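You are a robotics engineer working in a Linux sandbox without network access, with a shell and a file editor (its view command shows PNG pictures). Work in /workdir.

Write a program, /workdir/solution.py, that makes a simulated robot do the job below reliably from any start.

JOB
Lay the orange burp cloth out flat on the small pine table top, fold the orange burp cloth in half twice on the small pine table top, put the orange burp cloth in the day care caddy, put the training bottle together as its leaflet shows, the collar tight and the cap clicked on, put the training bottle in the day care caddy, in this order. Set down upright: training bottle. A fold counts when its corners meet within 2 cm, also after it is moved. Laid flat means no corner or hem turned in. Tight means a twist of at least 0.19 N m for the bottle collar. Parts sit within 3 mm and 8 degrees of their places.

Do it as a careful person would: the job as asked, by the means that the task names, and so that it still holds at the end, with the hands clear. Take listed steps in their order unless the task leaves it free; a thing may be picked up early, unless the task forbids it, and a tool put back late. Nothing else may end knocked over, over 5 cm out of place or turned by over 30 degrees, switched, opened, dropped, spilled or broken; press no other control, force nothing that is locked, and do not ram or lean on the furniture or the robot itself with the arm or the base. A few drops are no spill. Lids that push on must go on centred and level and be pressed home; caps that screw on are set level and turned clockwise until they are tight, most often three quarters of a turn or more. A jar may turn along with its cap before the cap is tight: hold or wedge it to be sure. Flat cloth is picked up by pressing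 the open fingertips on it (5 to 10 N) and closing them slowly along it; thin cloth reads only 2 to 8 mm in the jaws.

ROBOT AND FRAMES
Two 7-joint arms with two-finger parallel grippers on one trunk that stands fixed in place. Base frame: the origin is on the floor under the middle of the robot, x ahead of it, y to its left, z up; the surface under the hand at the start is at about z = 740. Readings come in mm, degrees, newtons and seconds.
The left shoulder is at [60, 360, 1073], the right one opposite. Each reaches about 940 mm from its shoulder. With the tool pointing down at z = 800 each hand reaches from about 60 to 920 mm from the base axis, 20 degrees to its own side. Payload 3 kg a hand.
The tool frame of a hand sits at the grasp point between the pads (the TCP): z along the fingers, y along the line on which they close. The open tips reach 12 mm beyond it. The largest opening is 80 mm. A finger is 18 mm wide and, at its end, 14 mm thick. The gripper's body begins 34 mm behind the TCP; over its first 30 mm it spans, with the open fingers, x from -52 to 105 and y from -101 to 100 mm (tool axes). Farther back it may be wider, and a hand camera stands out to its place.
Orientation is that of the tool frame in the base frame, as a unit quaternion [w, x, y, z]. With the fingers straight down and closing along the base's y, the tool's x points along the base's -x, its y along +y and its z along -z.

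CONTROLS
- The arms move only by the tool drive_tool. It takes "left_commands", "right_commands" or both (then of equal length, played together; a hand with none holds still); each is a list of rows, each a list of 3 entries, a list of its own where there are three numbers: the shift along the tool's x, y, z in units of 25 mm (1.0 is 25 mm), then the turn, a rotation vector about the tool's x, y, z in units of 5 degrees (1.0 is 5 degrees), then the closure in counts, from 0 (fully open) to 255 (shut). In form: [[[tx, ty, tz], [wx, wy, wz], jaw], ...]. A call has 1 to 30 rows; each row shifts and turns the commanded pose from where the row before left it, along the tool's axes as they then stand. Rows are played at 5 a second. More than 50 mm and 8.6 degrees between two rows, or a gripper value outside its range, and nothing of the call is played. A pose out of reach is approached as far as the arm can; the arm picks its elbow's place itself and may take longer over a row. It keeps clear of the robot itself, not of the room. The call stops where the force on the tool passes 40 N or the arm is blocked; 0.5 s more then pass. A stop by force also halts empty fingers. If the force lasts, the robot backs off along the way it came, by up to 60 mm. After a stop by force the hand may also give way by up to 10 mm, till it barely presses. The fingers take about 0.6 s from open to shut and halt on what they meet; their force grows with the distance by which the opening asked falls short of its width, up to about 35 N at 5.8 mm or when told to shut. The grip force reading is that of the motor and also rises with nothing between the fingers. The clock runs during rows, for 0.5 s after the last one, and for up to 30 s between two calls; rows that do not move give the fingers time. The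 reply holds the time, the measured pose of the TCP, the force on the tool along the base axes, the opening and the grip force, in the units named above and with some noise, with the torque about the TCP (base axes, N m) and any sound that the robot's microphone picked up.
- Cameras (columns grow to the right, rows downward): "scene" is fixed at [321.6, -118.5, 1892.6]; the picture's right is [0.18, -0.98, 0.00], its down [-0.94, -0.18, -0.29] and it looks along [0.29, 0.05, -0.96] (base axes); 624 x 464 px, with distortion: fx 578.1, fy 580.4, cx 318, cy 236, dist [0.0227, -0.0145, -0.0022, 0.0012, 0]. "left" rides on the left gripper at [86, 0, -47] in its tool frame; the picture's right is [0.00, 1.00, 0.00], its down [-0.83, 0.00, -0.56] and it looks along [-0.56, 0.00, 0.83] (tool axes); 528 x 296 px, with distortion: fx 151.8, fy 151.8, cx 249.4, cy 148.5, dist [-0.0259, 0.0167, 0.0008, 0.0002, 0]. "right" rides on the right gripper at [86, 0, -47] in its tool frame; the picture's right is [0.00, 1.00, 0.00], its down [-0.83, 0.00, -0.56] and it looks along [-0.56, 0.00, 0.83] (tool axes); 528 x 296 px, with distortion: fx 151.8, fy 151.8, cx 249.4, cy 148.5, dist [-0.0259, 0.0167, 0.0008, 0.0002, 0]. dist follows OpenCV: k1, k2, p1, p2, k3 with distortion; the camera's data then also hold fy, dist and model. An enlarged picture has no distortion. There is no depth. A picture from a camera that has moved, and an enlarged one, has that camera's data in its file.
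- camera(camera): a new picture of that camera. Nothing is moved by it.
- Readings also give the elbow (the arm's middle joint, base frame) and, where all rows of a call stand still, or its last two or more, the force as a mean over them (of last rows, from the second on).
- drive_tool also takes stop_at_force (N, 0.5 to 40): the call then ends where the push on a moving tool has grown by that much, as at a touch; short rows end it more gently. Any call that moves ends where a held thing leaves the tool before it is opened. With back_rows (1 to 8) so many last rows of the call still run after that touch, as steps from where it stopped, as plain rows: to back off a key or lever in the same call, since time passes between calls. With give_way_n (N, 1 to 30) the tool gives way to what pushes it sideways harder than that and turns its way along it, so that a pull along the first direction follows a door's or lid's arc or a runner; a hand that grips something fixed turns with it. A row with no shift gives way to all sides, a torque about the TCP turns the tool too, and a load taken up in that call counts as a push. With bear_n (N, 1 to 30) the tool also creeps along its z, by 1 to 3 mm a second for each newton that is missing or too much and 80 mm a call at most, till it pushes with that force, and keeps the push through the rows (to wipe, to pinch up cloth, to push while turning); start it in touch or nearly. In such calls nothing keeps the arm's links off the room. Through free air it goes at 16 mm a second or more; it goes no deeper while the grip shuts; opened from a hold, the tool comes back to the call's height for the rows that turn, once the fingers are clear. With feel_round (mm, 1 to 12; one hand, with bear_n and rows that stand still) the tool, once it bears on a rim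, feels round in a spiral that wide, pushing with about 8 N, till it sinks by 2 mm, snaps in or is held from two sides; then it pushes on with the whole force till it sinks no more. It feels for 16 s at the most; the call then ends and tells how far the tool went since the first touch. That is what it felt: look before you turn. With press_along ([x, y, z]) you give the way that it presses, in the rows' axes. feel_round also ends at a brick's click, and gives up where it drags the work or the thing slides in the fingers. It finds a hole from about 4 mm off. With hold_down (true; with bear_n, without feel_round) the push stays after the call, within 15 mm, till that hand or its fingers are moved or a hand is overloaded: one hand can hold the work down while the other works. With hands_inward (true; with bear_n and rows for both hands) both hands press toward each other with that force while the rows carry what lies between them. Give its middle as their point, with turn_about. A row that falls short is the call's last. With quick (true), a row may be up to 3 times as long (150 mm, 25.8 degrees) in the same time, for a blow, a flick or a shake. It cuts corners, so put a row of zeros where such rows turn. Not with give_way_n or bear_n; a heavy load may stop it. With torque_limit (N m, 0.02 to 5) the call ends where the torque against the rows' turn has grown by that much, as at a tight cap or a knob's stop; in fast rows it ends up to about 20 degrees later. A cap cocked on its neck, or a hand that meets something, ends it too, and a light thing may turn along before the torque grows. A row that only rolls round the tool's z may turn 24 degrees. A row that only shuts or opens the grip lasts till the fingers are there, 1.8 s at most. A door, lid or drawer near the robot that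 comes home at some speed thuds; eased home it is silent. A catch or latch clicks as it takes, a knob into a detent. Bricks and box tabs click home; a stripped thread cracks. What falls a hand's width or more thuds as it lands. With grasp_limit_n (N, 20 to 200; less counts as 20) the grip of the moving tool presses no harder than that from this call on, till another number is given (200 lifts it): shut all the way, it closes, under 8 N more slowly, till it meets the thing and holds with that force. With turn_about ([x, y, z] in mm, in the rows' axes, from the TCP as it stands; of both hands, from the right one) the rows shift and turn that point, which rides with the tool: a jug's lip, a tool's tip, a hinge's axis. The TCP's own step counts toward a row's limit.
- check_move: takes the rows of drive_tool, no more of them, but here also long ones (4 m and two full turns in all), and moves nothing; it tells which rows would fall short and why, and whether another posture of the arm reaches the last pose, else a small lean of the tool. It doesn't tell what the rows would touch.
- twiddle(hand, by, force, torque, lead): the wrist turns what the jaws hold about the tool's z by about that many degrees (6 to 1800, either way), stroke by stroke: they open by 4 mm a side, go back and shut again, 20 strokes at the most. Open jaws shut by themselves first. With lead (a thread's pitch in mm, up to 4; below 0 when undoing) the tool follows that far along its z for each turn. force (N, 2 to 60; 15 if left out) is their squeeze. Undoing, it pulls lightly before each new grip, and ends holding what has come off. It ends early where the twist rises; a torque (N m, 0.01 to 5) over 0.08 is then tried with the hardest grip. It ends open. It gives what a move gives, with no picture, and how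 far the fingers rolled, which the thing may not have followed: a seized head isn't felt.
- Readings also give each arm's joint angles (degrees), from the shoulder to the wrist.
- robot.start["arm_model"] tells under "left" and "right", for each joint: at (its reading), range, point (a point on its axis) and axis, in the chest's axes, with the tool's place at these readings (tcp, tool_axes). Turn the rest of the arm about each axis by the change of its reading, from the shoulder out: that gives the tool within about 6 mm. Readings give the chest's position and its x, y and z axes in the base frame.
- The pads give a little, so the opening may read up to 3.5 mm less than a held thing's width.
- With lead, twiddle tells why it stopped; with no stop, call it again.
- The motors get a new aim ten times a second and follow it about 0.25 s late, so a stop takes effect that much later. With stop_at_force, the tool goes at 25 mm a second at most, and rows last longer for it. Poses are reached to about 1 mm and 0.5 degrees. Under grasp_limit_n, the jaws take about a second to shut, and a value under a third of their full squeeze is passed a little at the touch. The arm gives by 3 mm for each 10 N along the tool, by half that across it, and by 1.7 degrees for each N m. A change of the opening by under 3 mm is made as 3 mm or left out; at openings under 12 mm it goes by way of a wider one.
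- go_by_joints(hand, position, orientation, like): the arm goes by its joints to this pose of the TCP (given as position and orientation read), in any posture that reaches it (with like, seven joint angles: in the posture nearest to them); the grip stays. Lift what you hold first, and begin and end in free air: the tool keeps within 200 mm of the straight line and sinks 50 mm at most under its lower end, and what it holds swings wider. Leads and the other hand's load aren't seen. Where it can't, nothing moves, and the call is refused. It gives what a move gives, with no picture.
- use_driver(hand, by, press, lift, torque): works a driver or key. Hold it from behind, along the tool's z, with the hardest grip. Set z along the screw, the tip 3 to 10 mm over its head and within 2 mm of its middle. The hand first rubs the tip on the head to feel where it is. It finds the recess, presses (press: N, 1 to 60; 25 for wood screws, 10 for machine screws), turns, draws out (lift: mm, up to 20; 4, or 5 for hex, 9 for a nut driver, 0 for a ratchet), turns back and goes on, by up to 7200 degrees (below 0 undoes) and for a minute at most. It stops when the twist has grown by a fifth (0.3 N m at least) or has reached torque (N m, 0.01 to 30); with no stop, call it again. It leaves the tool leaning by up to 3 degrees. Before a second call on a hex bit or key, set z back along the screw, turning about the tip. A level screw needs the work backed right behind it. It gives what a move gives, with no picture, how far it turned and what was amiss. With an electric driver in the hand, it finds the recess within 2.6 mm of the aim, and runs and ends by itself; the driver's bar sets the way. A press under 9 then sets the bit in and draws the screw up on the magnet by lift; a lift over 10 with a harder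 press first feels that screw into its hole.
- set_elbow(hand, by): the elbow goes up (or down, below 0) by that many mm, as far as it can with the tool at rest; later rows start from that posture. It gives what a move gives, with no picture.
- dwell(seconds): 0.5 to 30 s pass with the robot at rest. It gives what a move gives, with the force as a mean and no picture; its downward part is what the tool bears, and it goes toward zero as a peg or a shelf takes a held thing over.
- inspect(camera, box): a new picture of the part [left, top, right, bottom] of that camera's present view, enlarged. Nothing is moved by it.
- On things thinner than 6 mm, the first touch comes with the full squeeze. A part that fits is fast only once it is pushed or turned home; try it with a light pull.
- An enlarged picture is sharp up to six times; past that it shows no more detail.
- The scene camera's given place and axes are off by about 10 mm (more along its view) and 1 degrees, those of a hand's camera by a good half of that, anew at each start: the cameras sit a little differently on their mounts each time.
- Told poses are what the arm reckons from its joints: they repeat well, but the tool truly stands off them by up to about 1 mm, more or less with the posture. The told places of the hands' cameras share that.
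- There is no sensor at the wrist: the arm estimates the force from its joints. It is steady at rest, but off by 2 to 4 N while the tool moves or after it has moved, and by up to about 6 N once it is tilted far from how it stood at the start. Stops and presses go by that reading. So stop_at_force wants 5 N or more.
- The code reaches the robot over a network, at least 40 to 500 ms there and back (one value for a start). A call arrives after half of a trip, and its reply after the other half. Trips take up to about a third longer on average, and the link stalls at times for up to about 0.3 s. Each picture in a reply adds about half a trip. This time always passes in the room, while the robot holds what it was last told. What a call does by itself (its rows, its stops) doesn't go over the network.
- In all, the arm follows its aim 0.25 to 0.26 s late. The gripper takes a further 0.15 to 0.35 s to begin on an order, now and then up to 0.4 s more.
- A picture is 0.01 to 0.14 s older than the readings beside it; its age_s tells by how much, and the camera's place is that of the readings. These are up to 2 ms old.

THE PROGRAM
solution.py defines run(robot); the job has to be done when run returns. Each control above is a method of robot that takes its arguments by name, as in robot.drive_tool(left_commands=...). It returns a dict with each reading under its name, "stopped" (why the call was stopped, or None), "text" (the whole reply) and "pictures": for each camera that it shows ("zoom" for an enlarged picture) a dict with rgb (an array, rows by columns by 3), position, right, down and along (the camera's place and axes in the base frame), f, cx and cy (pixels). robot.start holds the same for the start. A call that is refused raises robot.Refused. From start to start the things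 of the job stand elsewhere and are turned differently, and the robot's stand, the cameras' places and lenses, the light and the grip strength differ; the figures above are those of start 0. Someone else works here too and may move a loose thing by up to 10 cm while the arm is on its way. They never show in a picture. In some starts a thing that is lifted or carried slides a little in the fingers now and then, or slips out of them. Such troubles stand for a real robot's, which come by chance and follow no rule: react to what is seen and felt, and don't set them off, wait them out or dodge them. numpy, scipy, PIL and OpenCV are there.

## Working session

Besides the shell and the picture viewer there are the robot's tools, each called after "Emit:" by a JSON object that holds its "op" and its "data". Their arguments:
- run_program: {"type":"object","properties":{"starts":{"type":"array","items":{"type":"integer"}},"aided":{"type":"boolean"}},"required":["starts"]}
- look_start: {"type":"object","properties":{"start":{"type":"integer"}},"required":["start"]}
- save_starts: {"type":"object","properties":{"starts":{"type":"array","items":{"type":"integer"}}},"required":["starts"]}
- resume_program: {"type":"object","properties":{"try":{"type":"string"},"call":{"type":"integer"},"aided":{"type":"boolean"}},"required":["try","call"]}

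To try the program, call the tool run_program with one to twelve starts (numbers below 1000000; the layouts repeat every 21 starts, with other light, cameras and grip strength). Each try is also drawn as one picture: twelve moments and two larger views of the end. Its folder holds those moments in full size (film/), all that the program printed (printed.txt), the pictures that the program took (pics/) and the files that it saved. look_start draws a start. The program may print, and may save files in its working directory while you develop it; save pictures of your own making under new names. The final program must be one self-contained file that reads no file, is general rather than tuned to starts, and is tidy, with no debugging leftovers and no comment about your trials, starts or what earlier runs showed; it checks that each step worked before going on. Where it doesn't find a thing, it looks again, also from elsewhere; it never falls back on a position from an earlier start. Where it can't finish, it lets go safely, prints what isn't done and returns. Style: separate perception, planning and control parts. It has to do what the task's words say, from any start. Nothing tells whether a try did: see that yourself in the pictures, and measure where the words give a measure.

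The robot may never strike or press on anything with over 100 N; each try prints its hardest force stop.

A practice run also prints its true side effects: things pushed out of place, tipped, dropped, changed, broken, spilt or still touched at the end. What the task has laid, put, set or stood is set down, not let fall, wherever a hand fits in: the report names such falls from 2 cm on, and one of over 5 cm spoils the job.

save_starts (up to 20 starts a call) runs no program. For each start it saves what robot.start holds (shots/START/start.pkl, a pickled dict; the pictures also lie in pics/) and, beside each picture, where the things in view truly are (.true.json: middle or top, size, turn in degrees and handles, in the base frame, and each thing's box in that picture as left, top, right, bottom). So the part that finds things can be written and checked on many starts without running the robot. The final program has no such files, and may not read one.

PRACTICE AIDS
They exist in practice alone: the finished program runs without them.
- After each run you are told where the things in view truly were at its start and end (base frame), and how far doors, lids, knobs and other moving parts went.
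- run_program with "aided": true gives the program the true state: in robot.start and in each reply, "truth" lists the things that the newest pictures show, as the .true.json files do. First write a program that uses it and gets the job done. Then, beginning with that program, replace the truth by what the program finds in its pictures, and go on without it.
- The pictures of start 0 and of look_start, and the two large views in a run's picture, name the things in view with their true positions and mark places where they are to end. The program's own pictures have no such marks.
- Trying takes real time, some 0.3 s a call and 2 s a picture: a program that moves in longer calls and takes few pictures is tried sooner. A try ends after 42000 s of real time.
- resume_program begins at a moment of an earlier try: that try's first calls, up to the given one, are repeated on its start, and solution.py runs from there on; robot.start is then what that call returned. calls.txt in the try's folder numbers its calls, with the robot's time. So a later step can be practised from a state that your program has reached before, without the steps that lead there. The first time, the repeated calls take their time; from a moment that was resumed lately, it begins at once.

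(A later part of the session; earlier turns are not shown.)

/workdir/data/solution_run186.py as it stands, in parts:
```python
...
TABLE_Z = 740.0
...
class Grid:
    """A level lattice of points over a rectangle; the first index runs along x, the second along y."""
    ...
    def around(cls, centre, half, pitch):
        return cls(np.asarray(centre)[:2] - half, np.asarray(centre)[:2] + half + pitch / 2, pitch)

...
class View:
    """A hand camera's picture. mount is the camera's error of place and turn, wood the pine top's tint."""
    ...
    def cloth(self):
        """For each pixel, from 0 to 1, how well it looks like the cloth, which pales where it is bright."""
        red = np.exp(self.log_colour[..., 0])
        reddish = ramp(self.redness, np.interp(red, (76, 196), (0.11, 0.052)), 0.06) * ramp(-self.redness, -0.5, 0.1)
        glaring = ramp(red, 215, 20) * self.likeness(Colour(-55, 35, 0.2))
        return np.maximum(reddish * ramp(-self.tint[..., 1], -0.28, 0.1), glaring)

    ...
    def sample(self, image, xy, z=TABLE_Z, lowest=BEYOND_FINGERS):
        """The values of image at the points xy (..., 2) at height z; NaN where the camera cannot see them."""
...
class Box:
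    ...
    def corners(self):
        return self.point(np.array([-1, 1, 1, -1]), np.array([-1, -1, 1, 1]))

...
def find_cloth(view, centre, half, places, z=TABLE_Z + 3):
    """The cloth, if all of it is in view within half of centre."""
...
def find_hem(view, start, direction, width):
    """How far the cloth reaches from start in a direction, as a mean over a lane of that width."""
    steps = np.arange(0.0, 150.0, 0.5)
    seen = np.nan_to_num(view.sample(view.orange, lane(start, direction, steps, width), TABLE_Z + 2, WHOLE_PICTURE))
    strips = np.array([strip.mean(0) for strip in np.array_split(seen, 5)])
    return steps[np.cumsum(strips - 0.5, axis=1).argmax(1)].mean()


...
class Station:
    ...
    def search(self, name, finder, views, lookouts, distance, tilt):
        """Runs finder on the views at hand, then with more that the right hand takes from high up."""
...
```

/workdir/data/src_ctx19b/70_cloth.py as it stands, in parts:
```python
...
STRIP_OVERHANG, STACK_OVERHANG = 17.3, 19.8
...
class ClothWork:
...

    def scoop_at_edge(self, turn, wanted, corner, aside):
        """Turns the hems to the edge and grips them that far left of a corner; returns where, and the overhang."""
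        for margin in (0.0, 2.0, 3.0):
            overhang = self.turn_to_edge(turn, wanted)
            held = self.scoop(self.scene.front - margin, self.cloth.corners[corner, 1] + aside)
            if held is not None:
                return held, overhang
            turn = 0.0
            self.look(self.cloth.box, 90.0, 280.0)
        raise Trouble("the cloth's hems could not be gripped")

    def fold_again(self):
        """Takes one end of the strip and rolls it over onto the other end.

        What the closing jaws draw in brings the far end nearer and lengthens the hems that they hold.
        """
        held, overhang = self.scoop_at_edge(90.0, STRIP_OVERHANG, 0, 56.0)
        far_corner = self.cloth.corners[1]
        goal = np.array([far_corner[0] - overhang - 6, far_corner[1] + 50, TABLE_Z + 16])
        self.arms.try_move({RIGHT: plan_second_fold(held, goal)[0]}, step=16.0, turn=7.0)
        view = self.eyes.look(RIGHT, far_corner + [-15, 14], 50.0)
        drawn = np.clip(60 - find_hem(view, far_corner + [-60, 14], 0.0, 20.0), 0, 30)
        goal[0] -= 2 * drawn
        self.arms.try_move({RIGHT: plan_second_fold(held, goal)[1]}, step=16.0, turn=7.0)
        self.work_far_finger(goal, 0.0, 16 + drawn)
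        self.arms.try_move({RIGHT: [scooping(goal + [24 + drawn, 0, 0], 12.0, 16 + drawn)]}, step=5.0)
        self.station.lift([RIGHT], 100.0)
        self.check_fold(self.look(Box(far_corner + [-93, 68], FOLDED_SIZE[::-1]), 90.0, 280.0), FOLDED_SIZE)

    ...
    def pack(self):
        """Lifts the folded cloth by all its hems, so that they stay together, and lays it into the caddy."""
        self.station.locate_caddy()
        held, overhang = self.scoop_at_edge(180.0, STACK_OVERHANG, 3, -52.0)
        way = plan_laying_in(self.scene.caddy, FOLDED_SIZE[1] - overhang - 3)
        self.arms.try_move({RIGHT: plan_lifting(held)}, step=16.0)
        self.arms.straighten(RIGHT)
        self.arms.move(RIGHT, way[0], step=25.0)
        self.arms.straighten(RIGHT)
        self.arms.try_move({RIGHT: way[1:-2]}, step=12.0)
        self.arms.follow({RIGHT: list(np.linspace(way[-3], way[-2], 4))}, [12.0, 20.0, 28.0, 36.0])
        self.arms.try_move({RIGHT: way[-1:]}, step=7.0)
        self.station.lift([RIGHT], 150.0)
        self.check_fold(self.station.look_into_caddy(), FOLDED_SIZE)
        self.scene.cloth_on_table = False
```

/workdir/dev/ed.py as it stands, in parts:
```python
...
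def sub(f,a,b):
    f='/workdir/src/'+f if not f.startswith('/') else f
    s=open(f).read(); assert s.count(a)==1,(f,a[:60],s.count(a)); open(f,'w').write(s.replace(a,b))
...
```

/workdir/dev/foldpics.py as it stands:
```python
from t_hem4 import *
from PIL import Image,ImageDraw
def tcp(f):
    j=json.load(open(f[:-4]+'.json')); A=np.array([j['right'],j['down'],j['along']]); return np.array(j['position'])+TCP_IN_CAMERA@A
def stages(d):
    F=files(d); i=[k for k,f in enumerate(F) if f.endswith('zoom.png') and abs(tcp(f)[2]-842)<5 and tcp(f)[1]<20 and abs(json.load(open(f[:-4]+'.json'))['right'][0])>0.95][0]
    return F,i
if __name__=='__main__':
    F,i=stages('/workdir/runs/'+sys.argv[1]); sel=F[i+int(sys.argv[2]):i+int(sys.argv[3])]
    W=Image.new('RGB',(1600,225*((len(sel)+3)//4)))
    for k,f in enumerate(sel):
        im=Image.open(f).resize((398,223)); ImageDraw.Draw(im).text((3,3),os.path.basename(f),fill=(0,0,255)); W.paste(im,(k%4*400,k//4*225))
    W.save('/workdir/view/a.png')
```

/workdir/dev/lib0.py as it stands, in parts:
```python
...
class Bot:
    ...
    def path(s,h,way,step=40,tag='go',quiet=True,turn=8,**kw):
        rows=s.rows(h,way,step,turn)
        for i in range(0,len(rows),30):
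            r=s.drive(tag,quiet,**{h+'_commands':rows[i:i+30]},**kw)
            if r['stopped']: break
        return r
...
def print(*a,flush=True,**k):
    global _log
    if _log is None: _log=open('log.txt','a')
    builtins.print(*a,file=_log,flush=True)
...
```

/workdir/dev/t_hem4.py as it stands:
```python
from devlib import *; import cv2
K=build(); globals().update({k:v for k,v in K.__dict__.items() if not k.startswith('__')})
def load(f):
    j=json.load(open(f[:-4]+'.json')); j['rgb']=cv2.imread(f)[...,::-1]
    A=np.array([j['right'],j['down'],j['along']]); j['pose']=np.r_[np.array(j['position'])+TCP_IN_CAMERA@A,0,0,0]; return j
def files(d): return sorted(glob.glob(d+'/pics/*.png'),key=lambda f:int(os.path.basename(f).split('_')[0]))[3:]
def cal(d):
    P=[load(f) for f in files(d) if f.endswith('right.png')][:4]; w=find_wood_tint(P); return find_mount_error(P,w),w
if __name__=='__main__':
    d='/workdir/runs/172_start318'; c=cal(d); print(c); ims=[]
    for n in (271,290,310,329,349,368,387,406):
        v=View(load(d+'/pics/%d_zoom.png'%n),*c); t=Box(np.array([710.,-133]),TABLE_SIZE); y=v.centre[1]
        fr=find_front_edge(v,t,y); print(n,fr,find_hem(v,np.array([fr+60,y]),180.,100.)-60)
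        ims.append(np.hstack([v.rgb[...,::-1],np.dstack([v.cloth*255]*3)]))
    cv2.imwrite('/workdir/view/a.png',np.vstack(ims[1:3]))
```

```bash
cd /workdir; grep -n "def plan_second_fold" -A32 src/50_planning.py; grep -n "def plan_scoop" -B14 -A14 src/50_planning.py; grep -n "def plan_lifting" -A32 src/50_planning.py;  grep -n "def find_hem" -A28 src/40_things.py; grep -n "class Cloth" -A40 src/40_things.py
```

```text
428:def plan_second_fold(held, goal):
429-    """The way on which the scooped hems roll over from the fingertips' place held to goal: its rise and its descent."""
430-    return ([scooping(held + [15, 0, 31], 10), scooping(held + [60, 0, 52], -8),
431-             scooping(goal + [-200, 0, 55], -15), scooping(goal + [-120, 0, 75], -8)],
432-            [scooping(goal + [-40, 0, 60], 0), scooping(goal, 0)])
433-
434-
435-def plan_lifting(held):
436-    """The way that peels the cloth off the table by its scooped hems, till it hangs free."""
437-    return [scooping(held + [ahead, 0, rise], roll)
438-            for ahead, rise, roll in ((10, 50, 10), (60, 120, 0), (130, 175, 0), (150, 250, 0))]
439-
440-
441-def plan_laying_in(caddy, hanging):
442-    """The way that lays the cloth, which hangs that far from the fingertips, along the far half of the caddy."""
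443-    first = CADDY_SIZE[0] / 2 - CADDY_WALL - 30
444-    last = first - hanging - 15
445-    stations = ((first, 254), (first, hanging + 8), (first - 25, hanging - 15), (last + 20, 46), (last, 14),
446-                (last - 18, 14), (last - 50, 14))
447-    return [pose(caddy.centre + turned([along, 16.0], caddy.yaw), CADDY_FLOOR_Z + up + TIP, 90 + caddy.yaw)
448-            for along, up in stations]
449-
450-
451-def plan_standing_in(caddy, cloth):
452-    """The pose in which the right hand leaves the bottle in the caddy, between its near wall and the cloth."""
453-    wall = CADDY_WALL - CADDY_SIZE[0] / 2
454-    hems = turned(cloth.outline - caddy.centre, -caddy.yaw)[:, 0].min()
455-    place = caddy.centre + turned([np.clip((wall + hems) / 2, wall + 44, wall + 62), 0.0], caddy.yaw)
456-    for pitch in (0, 7, 14, 20):
457-        release = gripping(place, CADDY_FLOOR_Z + GRIPS[WHOLE].height + 0.15 * pitch, 0.0, pitch)
458-        if in_reach(RIGHT, release, shifted(release, dz=100)):
459-            break
460-    return release
399-                   for inset in (16, 24, 32) for lean in (0, 8, 16, 22))
400-        ways[hand] = first_clear(hand, options, points, hand_boxes(48.0))
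401-        if ways[hand] is None:
402-            raise Trouble(f"there is no room for the {hand} hand at the cloth")
403-    return ways
404-
405-
406-def scooping(tip, roll, opening=0.0):
407-    """The pose, jaws along x and wrist leaning back by roll, that has the near finger's inner tip at tip."""
408-    result = pose(tip, tip[2], 90.0, (-roll, 0.0))
409-    result[:3] += tool_axes(result) @ [0.0, -opening / 2, -TIP]
410-    return result
411-
412-
413:def plan_scoop(front, y, roll):
414-    """Places for the near fingertip: down before the table, in under the overhanging hems, up onto the top."""
415-    depth = FULL_OPENING * np.sin(np.radians(roll)) - 5
416-    stations = ((-39, 80), (-39, 0), (-35, -0.55 * depth), (-23, -0.83 * depth), (-7, -depth), (-4, -5), (0, 4), (2, 5))
417-    return [np.array([front + ahead, y, TABLE_Z + up]) for ahead, up in stations]
418-
419-
420-def plan_edge_place(scene):
421-    """The y at which the cloth is scooped off the front edge: clear of the caddy and not too near the shoulder."""
422-    for y in np.arange(max(scene.caddy.high[1] + 135, -110.0), 0.0, 10.0):
423-        if stretch(RIGHT, scooping(plan_scoop(scene.front, y - 15, 25.0)[0], 25.0, FULL_OPENING)) > 215:
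424-            break
425-    return y
426-
427-
435:def plan_lifting(held):
436-    """The way that peels the cloth off the table by its scooped hems, till it hangs free."""
437-    return [scooping(held + [ahead, 0, rise], roll)
438-            for ahead, rise, roll in ((10, 50, 10), (60, 120, 0), (130, 175, 0), (150, 250, 0))]
439-
440-
441-def plan_laying_in(caddy, hanging):
442-    """The way that lays the cloth, which hangs that far from the fingertips, along the far half of the caddy."""
443-    first = CADDY_SIZE[0] / 2 - CADDY_WALL - 30
444-    last = first - hanging - 15
445-    stations = ((first, 254), (first, hanging + 8), (first - 25, hanging - 15), (last + 20, 46), (last, 14),
446-                (last - 18, 14), (last - 50, 14))
447-    return [pose(caddy.centre + turned([along, 16.0], caddy.yaw), CADDY_FLOOR_Z + up + TIP, 90 + caddy.yaw)
448-            for along, up in stations]
449-
450-
451-def plan_standing_in(caddy, cloth):
452-    """The pose in which the right hand leaves the bottle in the caddy, between its near wall and the cloth."""
453-    wall = CADDY_WALL - CADDY_SIZE[0] / 2
454-    hems = turned(cloth.outline - caddy.centre, -caddy.yaw)[:, 0].min()
455-    place = caddy.centre + turned([np.clip((wall + hems) / 2, wall + 44, wall + 62), 0.0], caddy.yaw)
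456-    for pitch in (0, 7, 14, 20):
457-        release = gripping(place, CADDY_FLOOR_Z + GRIPS[WHOLE].height + 0.15 * pitch, 0.0, pitch)
458-        if in_reach(RIGHT, release, shifted(release, dz=100)):
459-            break
460-    return release
327:def find_hem(view, start, direction, width):
328-    """How far the cloth reaches from start in a direction, as a mean over a lane of that width."""
329-    steps = np.arange(0.0, 150.0, 0.5)
330-    seen = np.nan_to_num(view.sample(view.orange, lane(start, direction, steps, width), TABLE_Z + 2, WHOLE_PICTURE))
331-    strips = np.array([strip.mean(0) for strip in np.array_split(seen, 5)])
332-    return steps[np.cumsum(strips - 0.5, axis=1).argmax(1)].mean()
333-
334-
335-def find_halves(view, pinch, direction):
336-    """How far the cloth reaches back and ahead from a pinching hand's pose, in a lane that the caddy does not hide."""
337-    steps = np.arange(70.0, 150.0)
338-    for inset in (14, 22, 30, 38):
339-        lanes = np.array([lane(pinch[:2] + inset * heading(pinch[3]), direction + turn, steps, 16.0)
340-                          for turn in (180.0, 0.0)])
341-        if np.nan_to_num(view.sample(view.likeness(CADDY), lanes, TABLE_Z + 2, WHOLE_PICTURE)).mean() < 0.03:
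342-            break
343-    seen = view.sample(view.redness.clip(-0.03, 0.17), lanes, TABLE_Z + 2, WHOLE_PICTURE)
344-    return [find_step(-profile, steps)[0] for profile in mean_of_seen(seen, 8, axis=1)]
345-
346-
347-def cloth_has_moved(view, cloth, centre, places):
348-    """Whether the cloth's outline near centre differs from what it was."""
349-    grid = Grid.around(centre, 90.0, 3.0)
350-    seen = cloth_on_grid(view, grid, places)
351-    known = np.zeros(seen.shape, np.uint8)
352-    cv2.fillPoly(known, [np.round((cloth.outline - grid.low) / grid.pitch).astype(np.int32)[:, ::-1]], 1)
353-    missing = ndimage.binary_erosion(known, iterations=3, border_value=1) & (seen < 0.2)
354-    extra = ~ndimage.binary_dilation(known, iterations=8) & (seen > 0.8)
355-    return ndimage.binary_opening(missing | extra, iterations=1).sum() * grid.pitch ** 2 > 500
269:class Cloth:
270-    """The cloth as seen from above. Its corners run near right, far right, far left, near left."""
271-    outline: np.ndarray
272-    area: float
273-    box: Box
274-    corners: np.ndarray
275-
276-    @property
277-    def far_hem(self):
278-        """The x of the middle of the hem that lies farthest ahead."""
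279-        ahead, aside = turned(self.outline - self.box.centre, -self.box.yaw).T
280-        return self.outline[(ahead > 0) & (np.abs(aside) < 50), 0].mean()
281-
282-
283-def cloth_on_grid(view, grid, places, z=TABLE_Z + 3):
284-    """How well each point of a grid looks like the cloth, leaving out the places where parts stand."""
285-    likeness = view.sample(view.cloth, grid.xy, z)
286-    for part, place in places.items():
287-        likeness[np.linalg.norm(grid.xy - place, axis=2) < part.profile[0][0] + 8] *= 0
288-    return likeness
289-
290-
291-def find_cloth(view, centre, half, places, z=TABLE_Z + 3):
292-    """The cloth, if all of it is in view within half of centre."""
293-    grid = Grid.around(centre, half, 1.0)
294-    likeness = cloth_on_grid(view, grid, places, z)
295-    mask = cv2.morphologyEx((np.nan_to_num(likeness) > 0.5).astype(np.uint8), cv2.MORPH_OPEN, np.ones((3, 3)))
296-    mask = cv2.morphologyEx(mask, cv2.MORPH_CLOSE, cv2.getStructuringElement(cv2.MORPH_ELLIPSE, (13, 13)))
297-    contours = cv2.findContours(mask, cv2.RETR_EXTERNAL, cv2.CHAIN_APPROX_NONE)[0]
298-    contour = max(contours, key=cv2.contourArea, default=None)
299-    if contour is None or cv2.contourArea(contour) < 0.1 * CLOTH_SIZE.prod():
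300-        return None
301-    unseen = ndimage.binary_dilation(np.isnan(likeness), iterations=3, border_value=1)
302-    if unseen[contour[:, 0, 1], contour[:, 0, 0]].any():
303-        return None
304-    outline = grid.locate(contour)
305-    middle, size, angle = cv2.minAreaRect(outline.astype(np.float32))
306-    yaw = wrap(angle, period=90.0)
307-    box = Box(np.array(middle), np.array(size if abs(wrap(angle - yaw, period=180.0)) < 45 else size[::-1]), yaw)
308-    return Cloth(outline, cv2.contourArea(contour), box, find_corners(outline))
309-
```

```bash
cd /workdir/dev; cat > side.py <<'E'
from foldpics import *
ims=[]
for r in sys.argv[1:]:
    d='/workdir/runs/'+r; F,i=stages(d); c=cal(d)
    for k in (i-2,i+1):
        v=View(load(F[k]),*c); cl=find_cloth(v,v.centre[:2],np.array([260,125.]) if k<i else np.array([140,105.]),{})
        g=Grid.around(cl.box.centre,np.array([220,90.]),0.5)
        rgb=load(F[k]); rgb=rgb['rgb'] if isinstance(rgb,dict) else rgb.rgb
        im=np.dstack([np.nan_to_num(v.sample(rgb[...,j].astype(np.float32),g.xy,TABLE_Z+3,2.0)) for j in range(3)]).astype(np.uint8)
        im=np.ascontiguousarray(im)
        for p in cl.corners: cv2.circle(im,tuple(int(x) for x in ((p-g.low)/g.pitch)[::-1]),4,(0,0,255),1)
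        ims.append(np.rot90(im)[:358,:878]); print(r,k,cl.corners.round(0).tolist(),cl.box)
Image.fromarray(np.vstack([np.hstack(ims[k:k+2]) for k in range(0,len(ims),2)])).save('/workdir/view/a.png')
E
python side.py 186_start362 185_start346 186_start360
```

```text
186_start362 33 [[245.0, -135.0], [610.0, -113.0], [599.0, 18.0], [219.0, 3.0]] Box(centre=array([415.2, -58.7]), size=array([389.1, 143.6]), yaw=1.5736640691757202)
186_start362 36 [[417.0, -129.0], [602.0, -120.0], [599.0, 31.0], [412.0, 10.0]] Box(centre=array([508.9, -49.3]), size=array([193.7, 153.7]), yaw=3.1603641510009766)
185_start346 40 [[241.0, -130.0], [611.0, -116.0], [611.0, 12.0], [226.0, 4.0]] Box(centre=array([419.5, -59.4]), size=array([386.1, 141.9]), yaw=0.6052146553993225)
185_start346 43 [[422.0, -134.0], [610.0, -120.0], [610.0, 16.0], [421.0, 11.0]] Box(centre=array([515.6, -59.1]), size=array([194.6, 148.3]), yaw=1.7252541780471802)
186_start360 44 [[336.0, -172.0], [704.0, -179.0], [709.0, -44.0], [324.0, -34.0]] Box(centre=array([ 515.5, -108.9]), size=array([386.3, 143.9]), yaw=-1.61102294921875)
186_start360 47 [[517.0, -181.0], [705.0, -186.0], [719.0, -49.0], [525.0, -37.0]] Box(centre=array([ 617.2, -113. ]), size=array([200.2, 147.2]), yaw=-1.432098388671875)
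```

View /workdir/view/a.png

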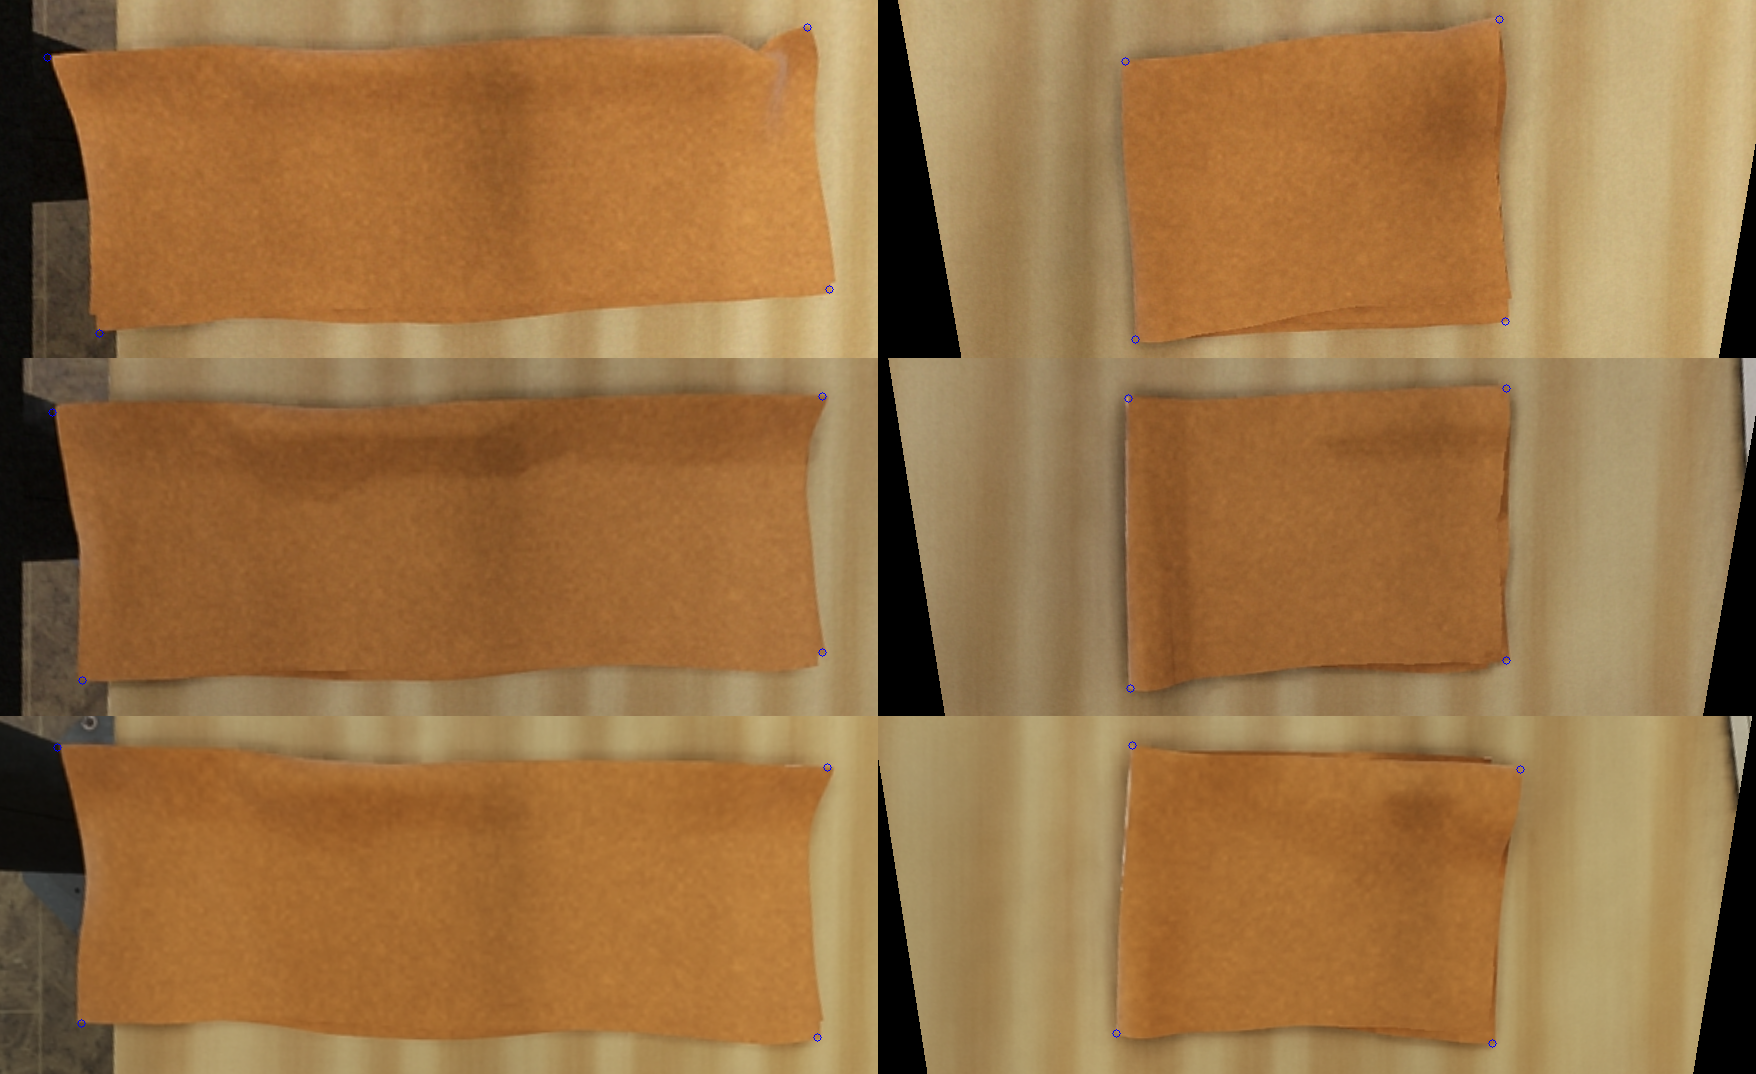

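```bash
cd /workdir/dev; cat > drawn4.py <<'E'
from foldpics import *; import re,pickle
import foldpics
END={352:(-330,-333,-338,-332),353:(-286,-287,-290,-283),354:(-332,-334,-335,-331),355:(-335,-337,-337,-332),356:(-383,-387,-385,-379),357:(-338,-339,-337,-334),358:(-337,-339,-329,-331),359:(-282,-283,-285,-282),360:(-387,-395,-388,-384),361:(-283,-282,-289,-284),362:(-328,-326,-347,-340),363:(-335,-341,-335,-331)}
def stages(d):
    F=files(d); i=[k for k,f in enumerate(F) if f.endswith('zoom.png') and abs(tcp(f)[2]-835)<22 and tcp(f)[1]<60 and abs(json.load(open(f[:-4]+'.json'))['right'][0])>0.95][0]
    return F,i
def one(d):
    F,i=stages(d)
    c=cal(d); v0=View(load(F[i-2]),*c); v1=View(load(F[i-1]),*c); cl=find_cloth(v0,v0.centre[:2],np.array([260,125.]),{}); v=View(load(F[i]),*c); k=cl.corners[1]; n=cl.corners[0]
    dr=60-find_hem(v,k+[-60,14],0.,20.)
    r=dict(run=d[-3:],z=tcp(F[i])[2],dr=dr,dy=k[1]-n[1],yaw=cl.box.yaw,
      farp=30-find_hem(v,k+[-dr-14,30],-90.,20.), far0=30-find_hem(v0,k+[-14,30],-90.,20.),
      near0=30-find_hem(v0,n+[20,30],-90.,20.), near1=30-find_hem(v1,n+[20,30],-90.,20.),
      nearL=100+find_hem(v0,n+[20,100],90.,20.), farL=100+find_hem(v0,k+[-25,100],90.,20.),
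      mid=30-find_hem(v0,(n+k)/2+[0,30],-90.,100.))
    if os.path.exists(d+'/steps.log'):
        L=open(d+'/steps.log').read().split('\n'); e=[i for i,l in enumerate(L) if re.match(r'\d+ fold_again',l)][0]; b=[i for i in range(e) if re.match(r'\d+ scoop ',L[i])][-1]
        T=lambda l:np.array(json.loads(re.search(r'TRUE (\[\[.*?\]\])',l).group(1))); fc=lambda a,b:T([l for l in L[a:b] if 'find_cloth' in l][-1])
        E=fc(e,None); r['end']=-(E[2:,1].mean()-E[:2,1].mean())
    else: E=np.array(END[int(d[-3:])]); r['end']=-(E[2:].mean()-E[:2].mean())
    return r
if __name__=='__main__':
    from multiprocessing import Pool
    R=Pool(4).map(one,sorted(glob.glob('/workdir/runs/18[56]_*'))); pickle.dump(R,open('/tmp/R.pkl','wb'))
    for r in R: print(' '.join('%s %s'%(k,v if k=='run' else '%.1f'%v) for k,v in r.items()))
    y=np.array([r['end'] for r in R]); K=[k for k in R[0] if k not in('run','end','z')]; out=[]
    for m in (1,2,3,4):
        o=[]
        for cols in combinations(K,m):
            X=np.c_[np.ones(len(R)),[[r[k] for k in cols] for r in R]]; w=np.linalg.lstsq(X,y,rcond=None)[0]; H=X@np.linalg.pinv(X); e=(y-X@w)/(1-np.diag(H)); o.append((e.std().round(2),(y-X@w).std().round(2),cols,w.round(2)))
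        for x in sorted(o,key=lambda t:t[0])[:4]: print(x)
E
timeout 560 python drawn4.py
```

```text
run 333 z 839.7 dr 5.2 dy 1.0 yaw -0.8 farp -3.2 far0 -3.7 near0 -0.5 near1 -0.7 nearL 138.5 farL 134.1 mid -4.5 end -2.5
run 341 z 839.7 dr 10.0 dy 11.0 yaw 0.0 farp -9.8 far0 -7.7 near0 1.8 near1 1.5 nearL 140.1 farL 129.1 mid -5.4 end 6.0
run 344 z 836.9 dr 4.2 dy 7.0 yaw 0.5 farp -6.2 far0 -3.8 near0 0.9 near1 0.7 nearL 139.7 farL 134.5 mid 0.3 end -0.0
run 345 z 837.5 dr 6.1 dy 6.0 yaw -0.4 farp -6.5 far0 -5.5 near0 0.7 near1 0.6 nearL 139.9 farL 133.9 mid -5.4 end 3.0
run 346 z 839.9 dr 9.5 dy 14.0 yaw 0.6 farp -10.5 far0 -8.4 near0 -0.5 near1 -1.2 nearL 139.1 farL 128.9 mid -5.7 end 2.0
run 347 z 840.4 dr 4.3 dy 3.0 yaw -0.4 farp -3.9 far0 -2.5 near0 0.1 near1 1.1 nearL 137.3 farL 134.5 mid -2.6 end 3.5
run 348 z 838.7 dr -0.3 dy 7.0 yaw 0.9 farp -2.9 far0 -2.1 near0 0.8 near1 0.3 nearL 138.6 farL 136.9 mid 0.4 end -1.5
run 349 z 839.1 dr 6.0 dy 11.0 yaw 0.5 farp -9.0 far0 -6.9 near0 -0.4 near1 -0.6 nearL 138.0 farL 131.8 mid -4.5 end 5.5
run 350 z 838.2 dr 3.5 dy 1.0 yaw -0.5 farp -6.3 far0 -3.9 near0 0.6 near1 0.5 nearL 138.4 farL 135.1 mid -4.6 end -0.0
run 351 z 839.3 dr 5.0 dy -1.0 yaw -0.8 farp -8.9 far0 -5.3 near0 -1.6 near1 -3.4 nearL 135.4 farL 132.9 mid -6.0 end -2.5
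run 352 z 836.9 dr 4.4 dy 9.0 yaw 0.0 farp -7.8 far0 -6.8 near0 1.0 near1 1.7 nearL 138.8 farL 131.2 mid -5.5 end 3.5
run 353 z 839.2 dr 4.7 dy 6.0 yaw 0.0 farp -7.2 far0 -4.1 near0 1.5 near1 1.0 nearL 140.8 farL 135.6 mid -2.4 end -0.0
run 354 z 840.5 dr 6.4 dy 6.0 yaw 0.0 farp -4.1 far0 -2.8 near0 1.8 near1 2.3 nearL 141.9 farL 135.6 mid -1.2 end -0.0
run 355 z 839.0 dr 6.6 dy 4.0 yaw -0.2 farp -6.9 far0 -4.4 near0 -0.1 near1 -1.6 nearL 138.6 farL 135.1 mid -6.1 end -1.5
run 356 z 837.4 dr 4.4 dy -3.0 yaw -1.0 farp -4.1 far0 -3.2 near0 0.1 near1 -0.2 nearL 137.4 farL 134.5 mid -0.3 end -3.0
run 357 z 838.4 dr 0.4 dy 9.0 yaw 1.2 farp -3.4 far0 -2.2 near0 -1.9 near1 -1.7 nearL 136.1 farL 135.6 mid -7.8 end -3.0
run 358 z 835.6 dr -1.3 dy 2.0 yaw 0.4 farp -2.1 far0 -2.6 near0 -1.8 near1 -2.4 nearL 137.1 farL 137.6 mid -6.4 end -8.0
run 359 z 837.8 dr 5.9 dy 9.0 yaw -0.2 farp -6.0 far0 -5.9 near0 1.7 near1 1.7 nearL 141.9 farL 134.0 mid -4.8 end 1.0
run 360 z 838.1 dr 2.6 dy -7.0 yaw -1.6 farp -6.0 far0 -4.0 near0 -0.5 near1 -0.7 nearL 138.0 farL 136.0 mid -3.8 end -5.0
run 361 z 838.2 dr 5.1 dy 4.0 yaw -0.3 farp -5.1 far0 -3.7 near0 0.9 near1 0.4 nearL 139.7 farL 135.5 mid -5.9 end 4.0
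run 362 z 838.9 dr 7.9 dy 22.0 yaw 1.6 farp -7.7 far0 -3.3 near0 2.5 near1 2.6 nearL 141.4 farL 120.3 mid -4.7 end 16.5
run 363 z 839.4 dr 3.4 dy -5.0 yaw -1.5 farp -3.5 far0 -2.6 near0 -0.6 near1 -0.5 nearL 138.4 farL 136.2 mid -7.6 end -5.0
(np.float64(2.83), np.float64(2.62), ('farL',), array([154. ,  -1.1]))
(np.float64(3.54), np.float64(3.03), ('dy',), array([-2.6,  0.6]))
(np.float64(4.21), np.float64(3.66), ('near0',), array([-0.2,  2.8]))
(np.float64(4.22), np.float64(3.8), ('dr',), array([-4.9,  1.2]))
(np.float64(2.14), np.float64(1.96), ('near1', 'farL'), array([129. ,   1.2,  -1. ]))
(np.float64(2.2), np.float64(1.99), ('near0', 'farL'), array([124.6,   1.6,  -0.9]))
(np.float64(2.56), np.float64(2.31), ('nearL', 'farL'), array([31.9,  0.8, -1. ]))
(np.float64(2.62), np.float64(2.33), ('dy', 'farL'), array([104.9,   0.3,  -0.8]))
(np.float64(2.12), np.float64(1.82), ('dy', 'near1', 'farL'), array([100.9,   0.2,   1.1,  -0.8]))
(np.float64(2.13), np.float64(1.85), ('dy', 'near0', 'farL'), array([96.6,  0.2,  1.4, -0.7]))
(np.float64(2.16), np.float64(1.88), ('yaw', 'near1', 'farL'), array([119.2,   0.8,   1.2,  -0.9]))
(np.float64(2.17), np.float64(1.91), ('yaw', 'near0', 'farL'), array([114.2,   0.8,   1.6,  -0.8]))
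(np.float64(2.05), np.float64(1.69), ('dy', 'near0', 'nearL', 'farL'), array([222.2,   0.2,   2.6,  -1. ,  -0.6]))
(np.float64(2.11), np.float64(1.69), ('dy', 'yaw', 'farp', 'far0'), array([-5. ,  1.4, -7.2, -1. ,  2. ]))
(np.float64(2.15), np.float64(1.87), ('farp', 'far0', 'near1', 'farL'), array([109.1,  -0.6,   0.5,   1.3,  -0.8]))
(np.float64(2.17), np.float64(1.82), ('yaw', 'near0', 'nearL', 'farL'), array([211.9,   0.9,   2.5,  -0.7,  -0.8]))
```

```bash
cd /workdir/dev; cat > /tmp/e.py <<'E'
from ed import *
sub('40_things.py','''        return self.outline[(ahead > 0) & (np.abs(aside) < 50), 0].mean()
''','''        return self.outline[(ahead > 0) & (np.abs(aside) < 50), 0].mean()

    def middle_at(self, x):
        """The y halfway between the left and the right edge at x."""
        aside = self.outline[np.abs(self.outline[:, 0] - x) < 10, 1] - self.box.centre[1]
        return self.box.centre[1] + np.percentile(aside, [20, 80]).mean()
''')
sub('70_cloth.py','''    def scoop_at_edge(self, turn, wanted, corner, aside):
        """Turns the hems to the edge and grips them that far left of a corner; returns where, and the overhang."""
''','''    def scoop_at_edge(self, turn, wanted, choose_y):
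        """Turns the hems to the edge and grips them where choose_y says; returns that place and the overhang."""
''')
sub('70_cloth.py','self.cloth.corners[corner, 1] + aside)','choose_y(self.cloth))')
sub('70_cloth.py','''self.scoop_at_edge(90.0, STRIP_OVERHANG, 0, 56.0)
        far_corner = self.cloth.corners[1]
        goal = np.array([far_corner[0] - overhang - 6, far_corner[1] + 50, TABLE_Z + 16])
''','''self.scoop_at_edge(90.0, STRIP_OVERHANG, lambda it: it.middle_at(self.scene.front + 12) - 13.5)
        far_corner = self.cloth.corners[1]
        goal = np.array([far_corner[0] - overhang - 6, self.cloth.middle_at(far_corner[0] - 24) - 15.5, TABLE_Z + 16])
''')
sub('70_cloth.py','self.scoop_at_edge(180.0, STACK_OVERHANG, 3, -52.0)','self.scoop_at_edge(180.0, STACK_OVERHANG, lambda it: it.corners[3, 1] - 52)')
E
PYTHONPATH=. python /tmp/e.py; cd ..; dev/use.sh final; awk 'length>120' src/*.py; cd dev
cat > drawn5.py <<'E'
from drawn4 import *
R=pickle.load(open('/tmp/R.pkl','rb'))
def two(d):
    F,i=stages(d); c=cal(d); v0=View(load(F[i-2]),*c); cl=find_cloth(v0,v0.centre[:2],np.array([260,125.]),{}); k=cl.corners[1]; n=cl.corners[0]
    return cl.middle_at(n[0]+22)-n[1],cl.middle_at(k[0]-24)-k[1]
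if __name__=='__main__':
    from multiprocessing import Pool
    A=np.array(Pool(4).map(two,sorted(glob.glob('/workdir/runs/18[56]_*')))); y=np.array([r['end'] for r in R])
    new=y+(A[:,1]-15.5-50)-(A[:,0]-13.5-56)
    for r,a,n in zip(R,A,new): print(r['run'],a.round(1),r['end'],n.round(1))
    print(A.mean(0),y.mean(),y.std(),new.mean(),new.std())
E
python drawn5.py
```

```text
333 [69.4 65. ] -2.5 -2.9
341 [71.5 60.5] 6.0 -1.0
344 [70.5 65.5] -0.0 -1.0
345 [70.5 63.5] 3.0 0.0
346 [69.5 60. ] 2.0 -3.5
347 [69. 66.] 3.5 4.5
348 [69.9 67.5] -1.5 0.1
349 [70. 62.] 5.5 1.5
350 [70. 65.] -0.0 -1.0
351 [67. 64.] -2.5 -1.5
352 [70. 62.] 3.5 -0.5
353 [71.5 65. ] -0.0 -2.5
354 [72.1 66.5] -0.0 -1.6
355 [69.5 65. ] -1.5 -2.0
356 [69.  65.5] -3.0 -2.5
357 [67.5 66.5] -3.0 0.0
358 [68.  67.5] -8.0 -4.5
359 [72.  63.5] 1.0 -3.5
360 [69.4 66. ] -5.0 -4.4
361 [70.5 65. ] 4.0 2.5
362 [72.6 62.6] 16.5 10.5
363 [69.5 67. ] -5.0 -3.5
[70.  64.6] 0.5909090909090909 4.928203535026189 -0.7636363636363638 3.271854460727258
```

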